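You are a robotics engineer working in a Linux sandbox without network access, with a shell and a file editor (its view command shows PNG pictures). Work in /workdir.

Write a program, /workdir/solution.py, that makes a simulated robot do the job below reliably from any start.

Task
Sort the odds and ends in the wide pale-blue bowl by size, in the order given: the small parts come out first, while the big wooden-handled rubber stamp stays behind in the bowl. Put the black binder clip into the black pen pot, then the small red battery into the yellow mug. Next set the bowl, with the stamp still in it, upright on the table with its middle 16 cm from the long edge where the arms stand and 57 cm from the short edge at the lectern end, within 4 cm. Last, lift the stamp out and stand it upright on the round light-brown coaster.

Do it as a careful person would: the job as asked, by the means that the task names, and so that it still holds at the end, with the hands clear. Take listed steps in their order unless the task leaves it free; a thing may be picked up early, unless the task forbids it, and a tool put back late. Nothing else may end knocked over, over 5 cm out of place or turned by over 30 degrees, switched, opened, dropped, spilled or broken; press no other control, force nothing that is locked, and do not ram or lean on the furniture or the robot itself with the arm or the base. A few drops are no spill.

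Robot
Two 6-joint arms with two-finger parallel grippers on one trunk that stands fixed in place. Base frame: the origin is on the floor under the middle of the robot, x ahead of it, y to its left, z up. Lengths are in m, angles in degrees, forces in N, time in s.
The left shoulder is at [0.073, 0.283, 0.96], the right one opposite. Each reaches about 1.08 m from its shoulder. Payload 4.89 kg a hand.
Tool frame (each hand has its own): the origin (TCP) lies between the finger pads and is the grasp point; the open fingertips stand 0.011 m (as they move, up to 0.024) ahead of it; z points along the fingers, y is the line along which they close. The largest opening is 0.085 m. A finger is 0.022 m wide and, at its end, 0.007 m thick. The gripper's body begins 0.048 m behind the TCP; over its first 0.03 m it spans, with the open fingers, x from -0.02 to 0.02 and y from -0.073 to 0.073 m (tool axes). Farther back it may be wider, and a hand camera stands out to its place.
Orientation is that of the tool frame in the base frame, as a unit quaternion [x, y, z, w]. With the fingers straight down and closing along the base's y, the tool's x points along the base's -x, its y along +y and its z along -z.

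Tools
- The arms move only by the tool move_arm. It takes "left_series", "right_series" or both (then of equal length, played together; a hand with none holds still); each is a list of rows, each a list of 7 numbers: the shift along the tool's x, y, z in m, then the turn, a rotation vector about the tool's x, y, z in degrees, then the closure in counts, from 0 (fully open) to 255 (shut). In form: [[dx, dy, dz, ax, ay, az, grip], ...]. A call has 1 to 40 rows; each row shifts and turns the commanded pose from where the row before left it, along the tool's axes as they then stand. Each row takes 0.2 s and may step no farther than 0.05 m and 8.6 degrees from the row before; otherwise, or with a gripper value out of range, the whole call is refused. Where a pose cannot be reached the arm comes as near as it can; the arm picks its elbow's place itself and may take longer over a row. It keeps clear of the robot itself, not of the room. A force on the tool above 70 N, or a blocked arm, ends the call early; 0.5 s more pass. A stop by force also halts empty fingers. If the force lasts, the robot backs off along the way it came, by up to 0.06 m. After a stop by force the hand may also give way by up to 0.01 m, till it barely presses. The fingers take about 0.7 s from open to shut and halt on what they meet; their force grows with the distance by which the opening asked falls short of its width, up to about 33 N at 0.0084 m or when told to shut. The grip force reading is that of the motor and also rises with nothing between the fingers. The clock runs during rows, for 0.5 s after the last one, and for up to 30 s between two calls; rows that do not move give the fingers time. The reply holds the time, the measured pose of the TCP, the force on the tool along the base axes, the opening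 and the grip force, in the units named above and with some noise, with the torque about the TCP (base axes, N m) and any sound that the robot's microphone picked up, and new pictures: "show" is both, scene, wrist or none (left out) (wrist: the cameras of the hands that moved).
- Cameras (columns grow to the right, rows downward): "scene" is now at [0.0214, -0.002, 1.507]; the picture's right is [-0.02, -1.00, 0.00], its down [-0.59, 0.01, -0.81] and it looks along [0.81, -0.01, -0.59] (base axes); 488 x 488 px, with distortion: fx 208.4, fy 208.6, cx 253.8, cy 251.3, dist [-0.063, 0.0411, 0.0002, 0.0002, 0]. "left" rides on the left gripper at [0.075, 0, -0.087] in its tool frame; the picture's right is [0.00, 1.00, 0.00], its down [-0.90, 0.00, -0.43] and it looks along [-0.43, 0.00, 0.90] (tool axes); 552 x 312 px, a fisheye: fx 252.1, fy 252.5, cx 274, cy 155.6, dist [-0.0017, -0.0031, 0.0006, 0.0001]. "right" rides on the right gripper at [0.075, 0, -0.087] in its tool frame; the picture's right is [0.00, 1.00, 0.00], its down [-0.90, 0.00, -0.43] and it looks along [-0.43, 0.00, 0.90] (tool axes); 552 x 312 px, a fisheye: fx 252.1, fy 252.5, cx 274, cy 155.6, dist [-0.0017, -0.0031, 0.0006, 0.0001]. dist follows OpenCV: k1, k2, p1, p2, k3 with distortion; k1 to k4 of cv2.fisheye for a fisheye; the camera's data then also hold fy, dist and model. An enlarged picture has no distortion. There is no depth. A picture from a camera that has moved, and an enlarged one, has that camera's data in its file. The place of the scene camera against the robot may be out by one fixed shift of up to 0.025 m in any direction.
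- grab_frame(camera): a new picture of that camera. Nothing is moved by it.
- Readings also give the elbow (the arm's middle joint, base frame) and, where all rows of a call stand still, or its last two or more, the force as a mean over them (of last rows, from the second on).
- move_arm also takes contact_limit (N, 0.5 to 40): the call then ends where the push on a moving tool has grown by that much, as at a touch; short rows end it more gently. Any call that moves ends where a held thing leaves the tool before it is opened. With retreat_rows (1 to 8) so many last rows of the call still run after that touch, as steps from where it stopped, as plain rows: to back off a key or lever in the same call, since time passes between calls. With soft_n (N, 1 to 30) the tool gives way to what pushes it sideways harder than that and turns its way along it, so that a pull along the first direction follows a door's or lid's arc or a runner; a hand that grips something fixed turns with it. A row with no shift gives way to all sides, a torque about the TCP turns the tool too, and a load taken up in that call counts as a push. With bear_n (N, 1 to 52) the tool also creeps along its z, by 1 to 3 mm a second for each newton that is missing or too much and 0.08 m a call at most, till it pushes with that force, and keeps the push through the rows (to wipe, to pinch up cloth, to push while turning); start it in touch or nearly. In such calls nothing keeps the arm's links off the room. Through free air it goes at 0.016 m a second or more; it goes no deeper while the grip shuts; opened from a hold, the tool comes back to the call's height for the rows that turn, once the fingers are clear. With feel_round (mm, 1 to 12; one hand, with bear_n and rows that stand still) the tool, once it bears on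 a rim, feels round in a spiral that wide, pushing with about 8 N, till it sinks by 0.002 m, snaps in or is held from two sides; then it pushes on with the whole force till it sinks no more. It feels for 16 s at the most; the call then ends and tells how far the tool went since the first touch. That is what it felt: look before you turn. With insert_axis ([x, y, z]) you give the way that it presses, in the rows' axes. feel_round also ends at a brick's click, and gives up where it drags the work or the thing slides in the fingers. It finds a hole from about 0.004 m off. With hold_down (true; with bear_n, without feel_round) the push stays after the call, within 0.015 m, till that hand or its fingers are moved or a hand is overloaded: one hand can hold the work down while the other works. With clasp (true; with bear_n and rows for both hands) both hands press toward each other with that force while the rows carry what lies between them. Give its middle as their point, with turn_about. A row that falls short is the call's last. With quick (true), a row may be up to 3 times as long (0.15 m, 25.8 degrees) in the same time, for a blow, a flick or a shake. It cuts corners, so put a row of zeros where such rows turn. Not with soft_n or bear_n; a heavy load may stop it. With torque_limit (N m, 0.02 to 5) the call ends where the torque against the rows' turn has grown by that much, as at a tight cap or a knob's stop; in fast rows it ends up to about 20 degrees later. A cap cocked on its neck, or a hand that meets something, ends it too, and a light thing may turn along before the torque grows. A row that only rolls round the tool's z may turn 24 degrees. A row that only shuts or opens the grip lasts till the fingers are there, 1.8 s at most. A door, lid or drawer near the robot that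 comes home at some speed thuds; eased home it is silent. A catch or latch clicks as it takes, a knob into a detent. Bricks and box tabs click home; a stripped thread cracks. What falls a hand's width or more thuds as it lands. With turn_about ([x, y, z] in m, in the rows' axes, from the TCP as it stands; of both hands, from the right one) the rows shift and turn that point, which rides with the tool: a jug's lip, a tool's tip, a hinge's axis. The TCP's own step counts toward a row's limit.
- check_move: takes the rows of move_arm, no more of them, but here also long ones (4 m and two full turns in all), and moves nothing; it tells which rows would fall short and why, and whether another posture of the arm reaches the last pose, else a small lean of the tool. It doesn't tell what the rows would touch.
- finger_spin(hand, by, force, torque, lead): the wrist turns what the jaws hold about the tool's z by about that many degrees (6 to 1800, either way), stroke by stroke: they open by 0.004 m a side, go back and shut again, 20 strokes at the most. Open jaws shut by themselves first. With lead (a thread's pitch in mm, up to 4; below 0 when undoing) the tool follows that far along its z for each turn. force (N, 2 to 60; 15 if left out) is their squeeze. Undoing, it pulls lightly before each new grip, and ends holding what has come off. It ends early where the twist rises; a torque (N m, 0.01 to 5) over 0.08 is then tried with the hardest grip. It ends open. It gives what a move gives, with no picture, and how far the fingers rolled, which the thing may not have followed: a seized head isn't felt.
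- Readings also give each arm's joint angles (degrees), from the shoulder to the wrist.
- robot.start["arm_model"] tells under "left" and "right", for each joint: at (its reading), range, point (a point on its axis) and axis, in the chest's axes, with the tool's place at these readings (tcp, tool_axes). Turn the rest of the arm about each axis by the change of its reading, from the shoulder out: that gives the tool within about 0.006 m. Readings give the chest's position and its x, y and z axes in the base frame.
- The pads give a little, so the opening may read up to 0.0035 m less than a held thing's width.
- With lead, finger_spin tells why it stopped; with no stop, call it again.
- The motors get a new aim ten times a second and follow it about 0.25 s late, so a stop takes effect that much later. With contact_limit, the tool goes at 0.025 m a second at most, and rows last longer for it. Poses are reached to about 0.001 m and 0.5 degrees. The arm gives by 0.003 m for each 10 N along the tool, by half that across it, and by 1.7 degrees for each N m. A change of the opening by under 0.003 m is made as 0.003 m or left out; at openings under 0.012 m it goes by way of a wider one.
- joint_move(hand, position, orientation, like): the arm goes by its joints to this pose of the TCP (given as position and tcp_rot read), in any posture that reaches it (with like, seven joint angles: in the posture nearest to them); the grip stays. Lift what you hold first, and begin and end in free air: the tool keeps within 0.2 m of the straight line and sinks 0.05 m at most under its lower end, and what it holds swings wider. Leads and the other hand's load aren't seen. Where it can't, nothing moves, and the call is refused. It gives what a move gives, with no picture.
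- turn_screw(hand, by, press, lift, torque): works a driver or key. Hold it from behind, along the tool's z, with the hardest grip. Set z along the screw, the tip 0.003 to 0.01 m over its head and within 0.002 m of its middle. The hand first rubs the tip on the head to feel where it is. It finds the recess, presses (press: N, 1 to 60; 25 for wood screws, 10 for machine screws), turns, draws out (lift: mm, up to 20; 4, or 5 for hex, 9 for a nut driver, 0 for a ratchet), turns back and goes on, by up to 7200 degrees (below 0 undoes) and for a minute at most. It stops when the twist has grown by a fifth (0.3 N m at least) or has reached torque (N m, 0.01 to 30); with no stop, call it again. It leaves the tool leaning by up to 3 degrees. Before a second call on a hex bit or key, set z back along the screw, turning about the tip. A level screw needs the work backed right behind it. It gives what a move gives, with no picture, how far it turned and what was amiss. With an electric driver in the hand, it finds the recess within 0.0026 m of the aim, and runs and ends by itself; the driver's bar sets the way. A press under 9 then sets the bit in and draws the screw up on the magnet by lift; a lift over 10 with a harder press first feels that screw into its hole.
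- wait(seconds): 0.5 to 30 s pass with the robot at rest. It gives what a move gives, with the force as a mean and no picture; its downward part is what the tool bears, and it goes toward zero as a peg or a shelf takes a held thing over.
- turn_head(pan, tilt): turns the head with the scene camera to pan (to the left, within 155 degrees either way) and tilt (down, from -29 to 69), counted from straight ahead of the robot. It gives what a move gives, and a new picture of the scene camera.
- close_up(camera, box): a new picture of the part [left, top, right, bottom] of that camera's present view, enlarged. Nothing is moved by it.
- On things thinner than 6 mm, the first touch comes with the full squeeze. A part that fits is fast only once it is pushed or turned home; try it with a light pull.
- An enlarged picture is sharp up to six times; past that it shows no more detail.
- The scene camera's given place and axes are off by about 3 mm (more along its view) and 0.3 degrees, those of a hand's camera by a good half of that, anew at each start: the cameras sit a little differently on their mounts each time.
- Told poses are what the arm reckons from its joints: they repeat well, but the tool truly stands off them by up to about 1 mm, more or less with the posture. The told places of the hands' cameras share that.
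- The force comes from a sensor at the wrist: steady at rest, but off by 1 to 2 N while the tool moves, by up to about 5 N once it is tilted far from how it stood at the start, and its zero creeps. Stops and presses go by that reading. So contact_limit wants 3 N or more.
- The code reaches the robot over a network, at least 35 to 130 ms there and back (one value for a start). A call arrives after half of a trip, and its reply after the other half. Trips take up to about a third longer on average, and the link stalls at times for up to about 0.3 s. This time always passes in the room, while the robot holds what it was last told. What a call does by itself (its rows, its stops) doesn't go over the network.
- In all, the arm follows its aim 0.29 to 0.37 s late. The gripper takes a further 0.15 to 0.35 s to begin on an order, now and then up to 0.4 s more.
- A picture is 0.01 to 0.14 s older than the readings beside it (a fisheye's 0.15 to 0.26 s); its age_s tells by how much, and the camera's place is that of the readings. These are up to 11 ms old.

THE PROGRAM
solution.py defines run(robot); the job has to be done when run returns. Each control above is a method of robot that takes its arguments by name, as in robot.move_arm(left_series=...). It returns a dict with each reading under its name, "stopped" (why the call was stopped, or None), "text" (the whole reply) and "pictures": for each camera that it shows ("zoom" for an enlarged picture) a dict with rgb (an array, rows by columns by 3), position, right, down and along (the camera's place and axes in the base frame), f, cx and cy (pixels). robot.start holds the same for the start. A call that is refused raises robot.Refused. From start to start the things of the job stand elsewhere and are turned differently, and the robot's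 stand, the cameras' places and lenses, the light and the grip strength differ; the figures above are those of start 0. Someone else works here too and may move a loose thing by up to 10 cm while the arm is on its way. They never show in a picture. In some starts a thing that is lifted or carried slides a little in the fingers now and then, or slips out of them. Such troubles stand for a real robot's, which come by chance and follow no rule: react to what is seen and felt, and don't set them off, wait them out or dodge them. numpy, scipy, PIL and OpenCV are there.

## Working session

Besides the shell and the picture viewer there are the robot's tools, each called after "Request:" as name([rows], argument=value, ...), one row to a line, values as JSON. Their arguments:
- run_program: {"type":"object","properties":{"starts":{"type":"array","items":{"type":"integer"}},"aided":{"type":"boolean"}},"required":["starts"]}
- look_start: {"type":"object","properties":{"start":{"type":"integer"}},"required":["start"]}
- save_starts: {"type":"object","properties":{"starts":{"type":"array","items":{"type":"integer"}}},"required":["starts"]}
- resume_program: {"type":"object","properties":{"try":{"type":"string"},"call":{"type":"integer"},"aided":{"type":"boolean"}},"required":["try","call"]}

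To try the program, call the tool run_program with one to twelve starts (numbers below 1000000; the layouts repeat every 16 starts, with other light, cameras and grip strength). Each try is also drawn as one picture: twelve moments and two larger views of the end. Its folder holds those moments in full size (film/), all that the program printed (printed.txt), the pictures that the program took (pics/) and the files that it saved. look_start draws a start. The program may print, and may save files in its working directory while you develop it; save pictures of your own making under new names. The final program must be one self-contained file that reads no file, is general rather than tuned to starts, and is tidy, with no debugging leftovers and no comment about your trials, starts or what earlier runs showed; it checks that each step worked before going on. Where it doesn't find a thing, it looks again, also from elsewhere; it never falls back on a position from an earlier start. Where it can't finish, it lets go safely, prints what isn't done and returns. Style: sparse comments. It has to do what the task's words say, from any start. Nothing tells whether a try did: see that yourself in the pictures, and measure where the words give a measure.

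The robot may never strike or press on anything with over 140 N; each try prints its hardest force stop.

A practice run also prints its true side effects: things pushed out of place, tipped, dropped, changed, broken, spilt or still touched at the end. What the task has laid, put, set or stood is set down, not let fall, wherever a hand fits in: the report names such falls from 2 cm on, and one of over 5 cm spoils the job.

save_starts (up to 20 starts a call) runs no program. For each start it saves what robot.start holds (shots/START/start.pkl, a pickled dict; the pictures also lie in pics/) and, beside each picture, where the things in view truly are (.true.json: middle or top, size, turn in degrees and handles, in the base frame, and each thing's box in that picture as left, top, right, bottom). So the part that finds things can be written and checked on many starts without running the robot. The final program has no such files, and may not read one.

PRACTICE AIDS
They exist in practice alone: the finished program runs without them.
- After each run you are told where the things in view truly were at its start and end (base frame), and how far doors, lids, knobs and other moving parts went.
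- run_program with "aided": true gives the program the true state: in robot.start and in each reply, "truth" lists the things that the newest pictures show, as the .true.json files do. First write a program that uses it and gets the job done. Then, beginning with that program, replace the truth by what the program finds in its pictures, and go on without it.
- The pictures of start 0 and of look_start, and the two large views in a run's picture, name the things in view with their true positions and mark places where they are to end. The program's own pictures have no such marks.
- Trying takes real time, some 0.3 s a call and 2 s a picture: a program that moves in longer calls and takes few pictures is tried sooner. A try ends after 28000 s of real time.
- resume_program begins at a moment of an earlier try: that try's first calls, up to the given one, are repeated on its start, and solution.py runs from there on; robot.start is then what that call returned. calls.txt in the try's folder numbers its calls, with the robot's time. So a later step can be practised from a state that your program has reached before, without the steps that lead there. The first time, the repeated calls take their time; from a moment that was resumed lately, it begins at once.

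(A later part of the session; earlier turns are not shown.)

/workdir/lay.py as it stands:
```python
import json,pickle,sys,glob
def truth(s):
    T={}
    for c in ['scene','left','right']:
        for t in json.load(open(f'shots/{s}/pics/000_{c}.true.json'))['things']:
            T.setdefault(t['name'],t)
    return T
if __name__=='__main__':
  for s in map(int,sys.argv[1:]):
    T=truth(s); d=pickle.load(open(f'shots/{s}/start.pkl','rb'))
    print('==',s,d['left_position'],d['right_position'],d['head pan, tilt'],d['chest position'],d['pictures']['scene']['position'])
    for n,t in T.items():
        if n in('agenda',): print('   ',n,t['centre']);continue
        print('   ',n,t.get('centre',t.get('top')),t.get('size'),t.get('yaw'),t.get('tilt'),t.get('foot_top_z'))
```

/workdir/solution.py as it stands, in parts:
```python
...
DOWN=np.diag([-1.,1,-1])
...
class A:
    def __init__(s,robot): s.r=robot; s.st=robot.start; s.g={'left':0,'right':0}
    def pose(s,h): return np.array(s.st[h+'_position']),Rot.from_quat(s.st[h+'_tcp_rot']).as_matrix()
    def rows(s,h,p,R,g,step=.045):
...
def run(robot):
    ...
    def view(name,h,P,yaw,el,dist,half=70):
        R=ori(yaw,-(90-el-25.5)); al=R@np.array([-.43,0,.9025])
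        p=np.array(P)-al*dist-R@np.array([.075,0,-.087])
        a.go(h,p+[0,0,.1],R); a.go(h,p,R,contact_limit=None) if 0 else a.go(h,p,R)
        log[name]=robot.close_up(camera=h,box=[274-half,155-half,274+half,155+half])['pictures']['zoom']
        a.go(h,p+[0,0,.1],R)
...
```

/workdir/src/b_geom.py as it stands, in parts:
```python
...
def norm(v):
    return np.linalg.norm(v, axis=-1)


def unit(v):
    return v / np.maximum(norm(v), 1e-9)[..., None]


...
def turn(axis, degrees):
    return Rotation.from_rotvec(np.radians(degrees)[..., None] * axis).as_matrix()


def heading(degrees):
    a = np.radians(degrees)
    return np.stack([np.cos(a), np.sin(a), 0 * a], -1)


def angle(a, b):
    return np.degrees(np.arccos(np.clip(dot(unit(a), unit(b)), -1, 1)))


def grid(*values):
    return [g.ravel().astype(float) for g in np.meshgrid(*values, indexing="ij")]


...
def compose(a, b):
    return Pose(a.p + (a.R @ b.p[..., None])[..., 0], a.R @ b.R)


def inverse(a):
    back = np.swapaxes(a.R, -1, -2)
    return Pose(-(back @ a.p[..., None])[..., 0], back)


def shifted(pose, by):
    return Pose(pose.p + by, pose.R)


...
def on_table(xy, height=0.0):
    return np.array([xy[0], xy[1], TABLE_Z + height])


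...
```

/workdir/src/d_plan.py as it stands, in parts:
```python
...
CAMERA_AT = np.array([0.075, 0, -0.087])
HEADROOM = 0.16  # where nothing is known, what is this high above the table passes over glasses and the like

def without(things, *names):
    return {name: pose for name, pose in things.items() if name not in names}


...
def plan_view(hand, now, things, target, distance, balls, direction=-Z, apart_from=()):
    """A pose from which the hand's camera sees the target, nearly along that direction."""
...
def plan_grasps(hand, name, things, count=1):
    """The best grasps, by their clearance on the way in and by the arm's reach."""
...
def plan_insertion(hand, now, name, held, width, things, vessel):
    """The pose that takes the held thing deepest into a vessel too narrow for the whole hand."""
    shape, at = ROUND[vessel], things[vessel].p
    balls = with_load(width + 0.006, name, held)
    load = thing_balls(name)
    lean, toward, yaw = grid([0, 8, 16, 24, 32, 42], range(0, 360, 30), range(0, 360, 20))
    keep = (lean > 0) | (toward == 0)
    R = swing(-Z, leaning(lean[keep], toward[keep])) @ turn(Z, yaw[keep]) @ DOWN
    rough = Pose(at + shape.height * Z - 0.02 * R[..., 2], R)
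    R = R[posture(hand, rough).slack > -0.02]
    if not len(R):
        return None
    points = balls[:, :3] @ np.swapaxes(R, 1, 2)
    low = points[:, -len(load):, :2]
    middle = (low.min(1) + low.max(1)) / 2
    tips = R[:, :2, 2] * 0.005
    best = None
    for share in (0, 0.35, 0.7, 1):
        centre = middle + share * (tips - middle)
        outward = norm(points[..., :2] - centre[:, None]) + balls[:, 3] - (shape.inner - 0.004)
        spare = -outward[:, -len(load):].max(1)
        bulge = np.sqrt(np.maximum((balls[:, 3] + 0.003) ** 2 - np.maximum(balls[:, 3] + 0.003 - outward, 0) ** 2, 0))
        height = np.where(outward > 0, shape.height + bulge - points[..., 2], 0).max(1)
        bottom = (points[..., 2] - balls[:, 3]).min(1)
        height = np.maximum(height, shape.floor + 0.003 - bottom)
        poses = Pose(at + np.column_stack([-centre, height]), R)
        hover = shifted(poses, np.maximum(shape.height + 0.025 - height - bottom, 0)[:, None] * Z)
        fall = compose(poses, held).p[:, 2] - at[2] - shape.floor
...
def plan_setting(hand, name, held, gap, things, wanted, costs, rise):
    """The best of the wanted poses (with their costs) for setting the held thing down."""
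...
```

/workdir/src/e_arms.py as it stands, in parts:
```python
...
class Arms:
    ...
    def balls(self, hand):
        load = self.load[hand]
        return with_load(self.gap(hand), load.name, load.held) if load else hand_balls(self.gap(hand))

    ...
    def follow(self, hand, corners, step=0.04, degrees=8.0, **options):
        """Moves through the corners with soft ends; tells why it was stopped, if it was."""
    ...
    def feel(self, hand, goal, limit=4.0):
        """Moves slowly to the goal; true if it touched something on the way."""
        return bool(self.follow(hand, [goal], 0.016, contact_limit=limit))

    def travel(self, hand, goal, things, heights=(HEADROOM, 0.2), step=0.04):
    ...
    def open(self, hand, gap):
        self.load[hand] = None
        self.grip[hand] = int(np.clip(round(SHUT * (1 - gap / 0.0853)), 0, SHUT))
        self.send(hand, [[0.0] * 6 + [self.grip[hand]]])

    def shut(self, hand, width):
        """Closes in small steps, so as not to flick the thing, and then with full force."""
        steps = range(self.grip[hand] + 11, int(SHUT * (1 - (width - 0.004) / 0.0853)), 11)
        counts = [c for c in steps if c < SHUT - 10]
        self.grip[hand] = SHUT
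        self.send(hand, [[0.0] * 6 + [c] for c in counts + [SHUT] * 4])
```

```bash
cd /workdir; sed -i 's/balls = with_load(width + 0.006, name, held)/balls = with_load(width + RELEASE, name, held)/; s/(shape.inner - 0.004)/(shape.inner - 0.003)/; s/^HEADROOM = /RELEASE = 0.0045\nHEADROOM = /' src/d_plan.py; python3 tplan.py | grep ins
cat > src/dev_log.py <<'E'
import pickle as _pickle, time as _time
class _Spy:
    def __init__(self, robot):
        self._r = robot; self.Refused = robot.Refused; self.start = robot.start; self._n = 0; self.tag = ''
        self._f = open('log.pkl', 'wb'); self.truth = {}; self._keep('start', {}, robot.start)
    def _keep(self, name, kw, r):
        short = {'binder clip':'clip','pen pot':'pot','rechargeable cell':'battery','mug':'mug','rinsing bowl':'bowl','rubber stamp':'stamp','coaster':'coaster'}
        for t in r.get('truth') or []:
            n = short.get(t['name'], t['name'])
            if 'centre' in t and n in self.truth and not any(a in name for a in ('start',)):
                o = self.truth[n]
                if np.linalg.norm(np.subtract(o['centre'], t['centre'])) > .002 and n != getattr(self, 'carried', None) and not (n == 'stamp' and getattr(self, 'carried', None) == 'bowl'):
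                    print('   ~ moved', n, o['centre'], '->', t['centre'], t.get('yaw'), t.get('tilt'), 'call', self._n, name, r.get('t'))
            self.truth[n] = t
        if r.get('stopped') and 'as was asked' not in r['stopped']: print('   ~ stopped', self._n, r['stopped'][:150])
        for l in r.get('text', '').split('\n'):
            if 'sound' in l or 'heard' in l or 'out of reach' in l: print('   ~', self._n, l[:160])
        _pickle.dump(dict(n=self._n, call=name, kw=kw, tag=self.tag, reply={k: v for k, v in r.items() if k != 'pictures'},
                          pics={c: {k: v for k, v in p.items() if k != 'rgb'} | {'png': cv2.imencode('.png', p['rgb'])[1]} for c, p in (r.get('pictures') or {}).items()},
                          truth=dict(self.truth)), self._f); self._f.flush()
    def __getattr__(self, name):
        def call(**kw):
            r = getattr(self._r, name)(**kw); self._n += 1; self._keep(name, kw, r); return r
        return call
E
cat > src/stage1.py <<'E'
Load = namedtuple("Load", "name held gap")
def proj(c,P):
    d=np.array(P)-c['position']; x,y,z=d@c['right'],d@c['down'],d@c['along']; r=np.hypot(x,y)
    k=np.arctan2(r,z)/r if c.get('model')=='fisheye' else 1/z
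    return np.array([c['cx']+c['f']*k*x,c['cy']+c['f']*k*y])
class Job:
    def __init__(s,robot):
        s.robot=robot; s.arms=Arms(robot); s.things={}; s.sync()
    def sync(s):
        T=s.robot.truth; th=s.things
        for k in ('bowl','pot','coaster'): th[k]=Pose(on_table(T[k]['centre']),np.eye(3))
        m=T['mug']; th['mug']=Pose(on_table(m['centre'])-0.0185*heading(m['yaw']),turn(Z,m['yaw']))
        t=T['clip']; R=turn(Z,t['yaw']); th['clip']=Pose(np.array(t['centre'])-R[:,1]*.0145,R)
        t=T['battery']; th['battery']=Pose(np.array(t['centre']),turn(Z,t['yaw']))
        t=T['stamp']; th['stamp']=Pose(np.array(t['centre'])-.0385*Z,turn(Z,t['yaw']))
    def snap(s,hand,P,radius,tag):
        pose=s.arms.pose(hand); R=pose.R
        c=dict(s.robot.start['pictures'][hand]); c.update(position=pose.p+R@CAMERA_AT,right=R[:,1],down=R@[-.9025,0,-.4307],along=R@[-.4307,0,.9025])
        u=proj(c,P); h=max(46,252*np.arcsin(min(radius/norm(P-c['position']),.7)))
        s.robot.tag=tag
        s.robot.close_up(camera=hand,box=[int(max(0,u[0]-h)),int(max(0,u[1]-h)),int(min(552,u[0]+h)),int(min(312,u[1]+h))]); s.sync()
    def obst(s,hand):
        l=s.arms.load[hand]
        return without(s.things,l.name,*(['stamp'] if l.name=='bowl' else [])) if l else s.things
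    def look(s,hand,P,dist,radius,tag,**k):
        v=plan_view(hand,s.arms.pose(hand),s.obst(hand),P,dist,s.arms.balls(hand),**k)
        s.arms.travel(hand,v[1],s.obst(hand),(0.12,.16,.2) if s.arms.load[hand] else (.16,.2)); s.snap(hand,P,radius,tag)
        return unit(P-(v[1].p+v[1].R@CAMERA_AT))
    def park(s,hand):
        s.arms.travel(hand,Pose(np.array([.42,.5*SIDE[hand],1.1]),DOWN),s.things)
    def pick(s,hand,name,good=None):
        a=s.arms
        for _ in range(3):
            P=s.things['bowl'].p+.03*Z if norm((s.things[name].p-s.things['bowl'].p)[:2])<.08 else s.things[name].p
            d=s.look(hand,P,.22,.1,'A '+name); s.look(hand,P,.22,.1,'B '+name,apart_from=[d])
            gs=plan_grasps(hand,name,s.things,400 if good else 1)
            g=good(gs) if good else gs[0]
            was=s.things[name].p
            a.open(hand,g.gap); a.travel(hand,g.hover,s.things); s.snap(hand,P,.1,'hover '+name)
            if norm(s.things[name].p-was)>.003: print('moved at hover'); continue
            t=a.feel(hand,g.pose); s.snap(hand,g.pose.p,.07,'down '+name)
            if norm(s.things[name].p-was)>.003: print('moved in descent'); a.follow(hand,[g.hover]); continue
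            a.shut(hand,g.width); s.snap(hand,g.pose.p,.07,'shut '+name)
            print(name,'score %.1f'%g.score,'touch',t,'gap',a.gap(hand),a.state['t'])
            a.load[hand]=Load(name,compose(inverse(a.pose(hand)),s.things[name]),a.gap(hand)); s.robot.carried=name
            s.held(hand,name)
            return g
    def held(s,hand,name):
        s.sync(); h=compose(inverse(s.arms.pose(hand)),s.things[name]); t=s.robot.truth[name]
        print('    held',np.round(s.arms.pose(hand).R.T@(np.array(t['centre'])-s.arms.pose(hand).p)*1e3),t['yaw'],t['tilt'],s.arms.gap(hand),s.arms.state['t'])
    def put(s,hand,name,vessel):
        a=s.arms; g=s.pick(hand,name)
        a.follow(hand,[g.hover],.025); s.snap(hand,a.pose(hand).p,.07,'lifted '+name); s.held(hand,name)
        for _ in range(3):
            s.look(hand,s.things[vessel].p+.09*Z,.2,.09,'A '+vessel); s.held(hand,name); was=s.things[vessel].p
            p=plan_insertion(hand,a.pose(hand),name,a.load[hand].held,g.width,s.things,vessel)
            a.travel(hand,p.hover,s.obst(hand),(.12,.16)); s.snap(hand,s.things[vessel].p+.07*Z,.08,'hover '+vessel); s.held(hand,name)
            if norm(s.things[vessel].p-was)<.003: break
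            print('moved at hover')
        t=a.feel(hand,p.pose,3); s.snap(hand,s.things[vessel].p+.07*Z,.08,'in '+vessel); s.held(hand,name); print('touch',t,s.robot.truth[name]['centre'])
        a.open(hand,g.width+RELEASE); s.robot.carried=None; a.follow(hand,[p.hover],.02)
        s.look(hand,s.things[vessel].p+.03*Z,.25,.08,'check '+vessel)
    def bowl(s):
        a=s.arms; hand='left'; T=s.robot.truth['meeting table']; goal=on_table([T['top'][0]-.36+.16,T['top'][1]+1.021-.57])
        def good(gs):
            for g in gs:
                if plan_setting(hand,'bowl',compose(inverse(g.pose),s.things['bowl']),g.gap,s.things,Pose(goal[None],np.eye(3)[None]),np.zeros(1),.02): return g
        g=s.pick(hand,'bowl',good); held=a.load[hand].held
        a.follow(hand,[shifted(a.pose(hand),.02*Z)],.01); s.held(hand,'bowl')
        p=plan_setting(hand,'bowl',held,g.gap,s.things,Pose(goal[None],np.eye(3)[None]),np.zeros(1),.02)
        a.travel(hand,p.hover,s.obst(hand),(.02,.06,.125),.02); s.snap(hand,goal+.04*Z,.1,'carry bowl'); s.held(hand,'bowl')
        print('touch',a.feel(hand,shifted(p.pose,-.008*Z),3.5),a.pose(hand).p-p.pose.p); s.held(hand,'bowl')
        a.open(hand,g.gap); s.robot.carried=None; a.follow(hand,[shifted(a.pose(hand),g.hover.p-g.pose.p)],.02)
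    def stamp(s):
        a=s.arms; hand='left'
        def setting(held,gap):
            yaw,=grid(range(0,360,10)); c=s.things['coaster'].p+.006*Z
            return plan_setting(hand,'stamp',held,gap,s.things,Pose(np.tile(c,(36,1)),turn(Z,yaw)),0*yaw,.03)
        def good(gs):
            r=[(g.score+p.score,i) for i,g in enumerate(gs) for p in [setting(compose(inverse(g.pose),s.things['stamp']),g.gap)] if p]
            return gs[max(r)[1]]
        s.look(hand,s.things['coaster'].p,.25,.09,'A coaster')
        g=s.pick(hand,'stamp',good); print('lean',angle(g.pose.R[:,2],-Z))
        a.follow(hand,[shifted(a.pose(hand),.08*Z)],.025); s.snap(hand,compose(a.pose(hand),a.load[hand].held).p+.035*Z,.06,'lifted stamp'); s.held(hand,'stamp')
        for _ in range(3):
            p=setting(a.load[hand].held,g.gap); was=s.things['coaster'].p
            a.travel(hand,p.hover,s.obst(hand),(.08,.12,.16),.03); s.snap(hand,s.things['coaster'].p+.03*Z,.09,'hover coaster'); s.held(hand,'stamp')
            if norm(s.things['coaster'].p-was)<.003: break
            print('moved at hover')
        print('touch',a.feel(hand,shifted(p.pose,-.008*Z),3.5),a.pose(hand).p-p.pose.p); s.held(hand,'stamp')
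        a.open(hand,g.gap); s.robot.carried=None; h=a.pose(hand); a.follow(hand,[shifted(h,unit(-h.R[:,2]+Z)*.08)],.02)
        s.look(hand,s.things['coaster'].p+.03*Z,.25,.09,'check coaster')
    def scene(s,tag):
        s.robot.tag=tag; c=s.robot.turn_head(pan=0,tilt=42)['pictures']['scene']
        for y in (.32,-.12):
            u=proj(c,[.8,y,.75]); s.robot.close_up(camera='scene',box=[int(u[0]-62),int(u[1]-62),int(u[0]+62),int(u[1]+62)])
    def survey(s):
        for hand,cam,tilt in (('right',[.6,-.2,1.25],20),('left',[.55,.5,1.3],8),('left',[.7,.25,1.22],25)):
            R=DOWN@turn(Y,25.5-tilt); s.arms.travel(hand,Pose(np.array(cam)-R@CAMERA_AT,R),s.things)
            s.robot.tag='survey'; s.robot.grab_frame(camera=hand)
        s.robot.close_up(camera='left',box=[140,0,408,268])
        s.park('right'); s.park('left'); s.scene('scene0'); s.sync()
def run(robot):
    j=Job(_Spy(robot)); j.survey()
    for step in (lambda:j.put('left','clip','pot'),lambda:j.park('left'),lambda:j.put('right','battery','mug'),lambda:j.park('right'),j.bowl,j.stamp):
        try: step()
        except Lost as e:
            print('LOST',e,j.arms.state['t'],j.arms.state['left_position'],j.arms.state['right_position'],j.robot.truth[str(e)]); j.robot.carried=None
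            j.robot.wait(seconds=1); print(j.robot.truth[str(e)])
            j.park('left'); j.park('right'); j.scene('scene lost'); j.sync(); print(j.robot.truth[str(e)])
            P=np.array(j.robot.truth[str(e)]['centre']); hand='left' if P[1]>0 else 'right'
            if P[2]>.7:
                d=j.look(hand,P,.22,.1,'A lost '+str(e)); j.look(hand,P,.22,.1,'B lost '+str(e),apart_from=[d])
            j.park(hand)
E
cat src/{a_head,b_geom,d_plan,e_arms,dev_log,stage1}.py > solution.py; python3 -c "import solution"
```

```text
     ins -6.63 [-0.     0.001  0.084] [ 0.121 -0.07  -0.99 ] [-0.758  0.638 -0.137] 0.8176196007527566 t0.1
     ins -5.09 [-0.003 -0.005  0.083] [-0.203 -0.352 -0.914] [-0.457 -0.791  0.407] 0.8031798549888461 t0.1
     ins -7.02 [-0.002  0.001  0.085] [ 0.138 -0.239 -0.961] [-0.481  0.832 -0.276] 0.820192286010403 t0.1
     ins -5.08 [-0.003 -0.005  0.083] [-0.203 -0.352 -0.914] [-0.457 -0.791  0.407] 0.8031798549888461 t0.1
     ins -6.42 [-0.    -0.005  0.085] [ 0.07   0.121 -0.99 ] [0.169 0.977 0.131] 0.8162582944966044 t0.1
     ins -5.28 [-0.003 -0.005  0.083] [-0.203 -0.352 -0.914] [-0.457 -0.791  0.407] 0.8053749252307183 t0.1
     ins -6.06 [-0.    -0.002  0.082] [ 0.  0. -1.] [-0.174  0.985  0.   ] 0.8143001289594995 t0.1
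     ins -5.08 [ 0.003 -0.006  0.083] [ 0.203 -0.352 -0.914] [ 0.457 -0.791  0.407] 0.8031798549888461 t0.1
```

Request:
run_program(starts=[0], aided=true)

```text
start 0: the program ran to its end; ended at 197 s after 104 calls; force stops 0; side effects: none; picture: runs/006_start0/film.png
truly, at the start (base frame, m): binder clip middle [0.85, 0.038, 0.762], turned -1.0 degrees; pen pot middle [0.936, 0.173, 0.799], turned -68.0 degrees; rechargeable cell middle [0.841, -0.016, 0.761], turned 0.0 degrees; mug middle [0.743, -0.335, 0.797], turned -32.0 degrees; rinsing bowl middle [0.85, 0.0, 0.783], turned 0.0 degrees; meeting table top [0.94, -0.243, 0.75], turned 0.0 degrees; rubber stamp middle [0.881, -0.005, 0.792], turned 0.0 degrees; coaster middle [1.028, 0.041, 0.753], turned -114.0 degrees; water glass middle [0.71, 0.43, 0.81], turned 0.0 degrees; agenda middle [0.71, 0.582, 0.75], its own corners [[0.612, 0.499, 0.751], [0.821, 0.517, 0.75], [0.808, 0.665, 0.75], [0.599, 0.647, 0.75]], 100% lying open; sugar sachet middle [0.865, 0.525, 0.752], turned -35.0 degrees
truly, at the end (base frame, m): binder clip middle [0.93, 0.177, 0.762], turned 53.0 degrees; pen pot middle [0.936, 0.173, 0.799], turned -68.0 degrees; rechargeable cell middle [0.729, -0.327, 0.764], turned -31.0 degrees; mug middle [0.743, -0.335, 0.797], turned -32.0 degrees; rinsing bowl middle [0.74, 0.208, 0.783], turned 0.0 degrees; meeting table top [0.94, -0.243, 0.75], turned 0.0 degrees; rubber stamp middle [1.028, 0.042, 0.794], turned 40.0 degrees; coaster middle [1.028, 0.041, 0.753], turned -114.0 degrees; speech length dial middle [1.09, -0.102, 0.814], turned to 0.0 degrees (shut 0.0, open 180.0); evaluation form middle [1.18, 0.11, 0.75], its own corners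 [[1.102, 0.212, 0.75], [1.11, 0.002, 0.75], [1.258, 0.008, 0.751], [1.25, 0.218, 0.751]], 100% lying open; speech timer middle [1.12, -0.19, 0.793], turned -90.0 degrees; tall glass middle [0.93, -0.25, 0.825], turned 0.0 degrees; timing report middle [1.12, 0.335, 0.75], its own corners [[1.22, 0.254, 0.75], [1.23, 0.401, 0.75], [1.02, 0.416, 0.75], [1.01, 0.269, 0.75]], 100% lying open; start and stop key middle [1.09, -0.242, 0.808], slid to -0.0 (shut 0.0, open 0.002); timer power switch middle [1.041, -0.284, 0.775], slid to 0.0 (shut 0.0, open 0.012); reset key middle [1.09, -0.288, 0.808], slid to -0.0 (shut 0.0, open 0.002)
truly, parts that move: speech length dial turns from 0 (shut) to 180 (open) degrees: 0 at the start, 0 to 0 on the way, 0 at the end; timer power switch slides from 0 (shut) to 12 (open) mm: 0 at the start, 0 to 0 on the way, 0 at the end; start and stop key slides from 0 (shut) to 2 (open) mm: -0 at the start, -0 to -0 on the way, -0 at the end; reset key slides from 0 (shut) to 2 (open) mm: -0 at the start, -0 to -0 on the way, -0 at the end; phone stopwatch key slides from 0 (shut) to 1 (open) mm: -0 at the start, -0 to -0 on the way, -0 at the end
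clip score 6.5 touch False gap 0.032 40.7
    held [ 9.  0. 18.] -1.0 0 0.032 40.7
    held [ 8.  0. 17.] -1.0 1 0.032 43.2
    held [ 8.  0. 18.] -50.0 20 0.032 46.6
    held [ 9. -0. 18.] 50.0 2 0.032 51.0
    held [ 8.  0. 18.] 50.0 2 0.032 54.7
touch False [0.933, 0.176, 0.816]
battery score 5.0 touch False gap 0.0145 91.7
    held [-23.   0.  23.] 0.0 90 0.0145 91.7
    held [-23.   0.  23.] 0.0 90 0.0145 94.2
    held [-24.   1.  23.] -10.0 96 0.0145 97.3
    held [-24.  -0.  23.] -32.0 118 0.0145 99.9
    held [-23.   0.  22.] -32.0 118 0.0145 104.4
touch False [0.73, -0.321, 0.803]
bowl score 7.0 touch False gap 0.0053 138.8
    held [  1. -71.  48.] 0.0 0 0.0053 138.8
    held [  1. -71.  48.] 0.0 0 0.0053 140.9
    held [  2. -71.  48.] 0.0 0 0.0053 144.8
touch True [ 0.0006 -0.0005  0.0001]
    held [  2. -71.  48.] 0.0 0 0.0053 146.8
stamp score 6.9 touch False gap 0.0295 178.3
    held [12. -1. 30.] 0.0 0 0.0295 178.3
lean 34.999999999999986
    held [11.  0. 30.] 0.0 0 0.0295 180.8
    held [12.  0. 30.] 40.0 0 0.0295 185.1
touch True [0.00042746 0.00015889 0.0006    ]
    held [12. -0. 30.] 40.0 0 0.0295 187.6
```

```bash
cd /workdir; cat runs/006*/printed.txt
```

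```text
clip score 6.5 touch False gap 0.032 40.7
    held [ 9.  0. 18.] -1.0 0 0.032 40.7
    held [ 8.  0. 17.] -1.0 1 0.032 43.2
    held [ 8.  0. 18.] -50.0 20 0.032 46.6
    held [ 9. -0. 18.] 50.0 2 0.032 51.0
    held [ 8.  0. 18.] 50.0 2 0.032 54.7
touch False [0.933, 0.176, 0.816]
battery score 5.0 touch False gap 0.0145 91.7
    held [-23.   0.  23.] 0.0 90 0.0145 91.7
    held [-23.   0.  23.] 0.0 90 0.0145 94.2
    held [-24.   1.  23.] -10.0 96 0.0145 97.3
    held [-24.  -0.  23.] -32.0 118 0.0145 99.9
    held [-23.   0.  22.] -32.0 118 0.0145 104.4
touch False [0.73, -0.321, 0.803]
bowl score 7.0 touch False gap 0.0053 138.8
    held [  1. -71.  48.] 0.0 0 0.0053 138.8
    held [  1. -71.  48.] 0.0 0 0.0053 140.9
    held [  2. -71.  48.] 0.0 0 0.0053 144.8
touch True [ 0.0006 -0.0005  0.0001]
    held [  2. -71.  48.] 0.0 0 0.0053 146.8
stamp score 6.9 touch False gap 0.0295 178.3
    held [12. -1. 30.] 0.0 0 0.0295 178.3
lean 34.999999999999986
    held [11.  0. 30.] 0.0 0 0.0295 180.8
    held [12.  0. 30.] 40.0 0 0.0295 185.1
touch True [0.00042746 0.00015889 0.0006    ]
    held [12. -0. 30.] 40.0 0 0.0295 187.6
```

```bash
cd /workdir; ls . src runs; du -sh runs/006*; df -h . | tail -1
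```

```text
.:
base0.py
gv.py
lay.py
mont.py
ov.py
pics
runs
shots
solution.py
src
start0
tplan.py
v

runs:
002_start0
003_start0
004_start0
005_start0
006_start0

src:
a_head.py
b_geom.py
d_plan.py
dev_log.py
e_arms.py
stage1.py
44M	runs/006_start0
/dev/vda        252G  1.5G   80G   2% /
```

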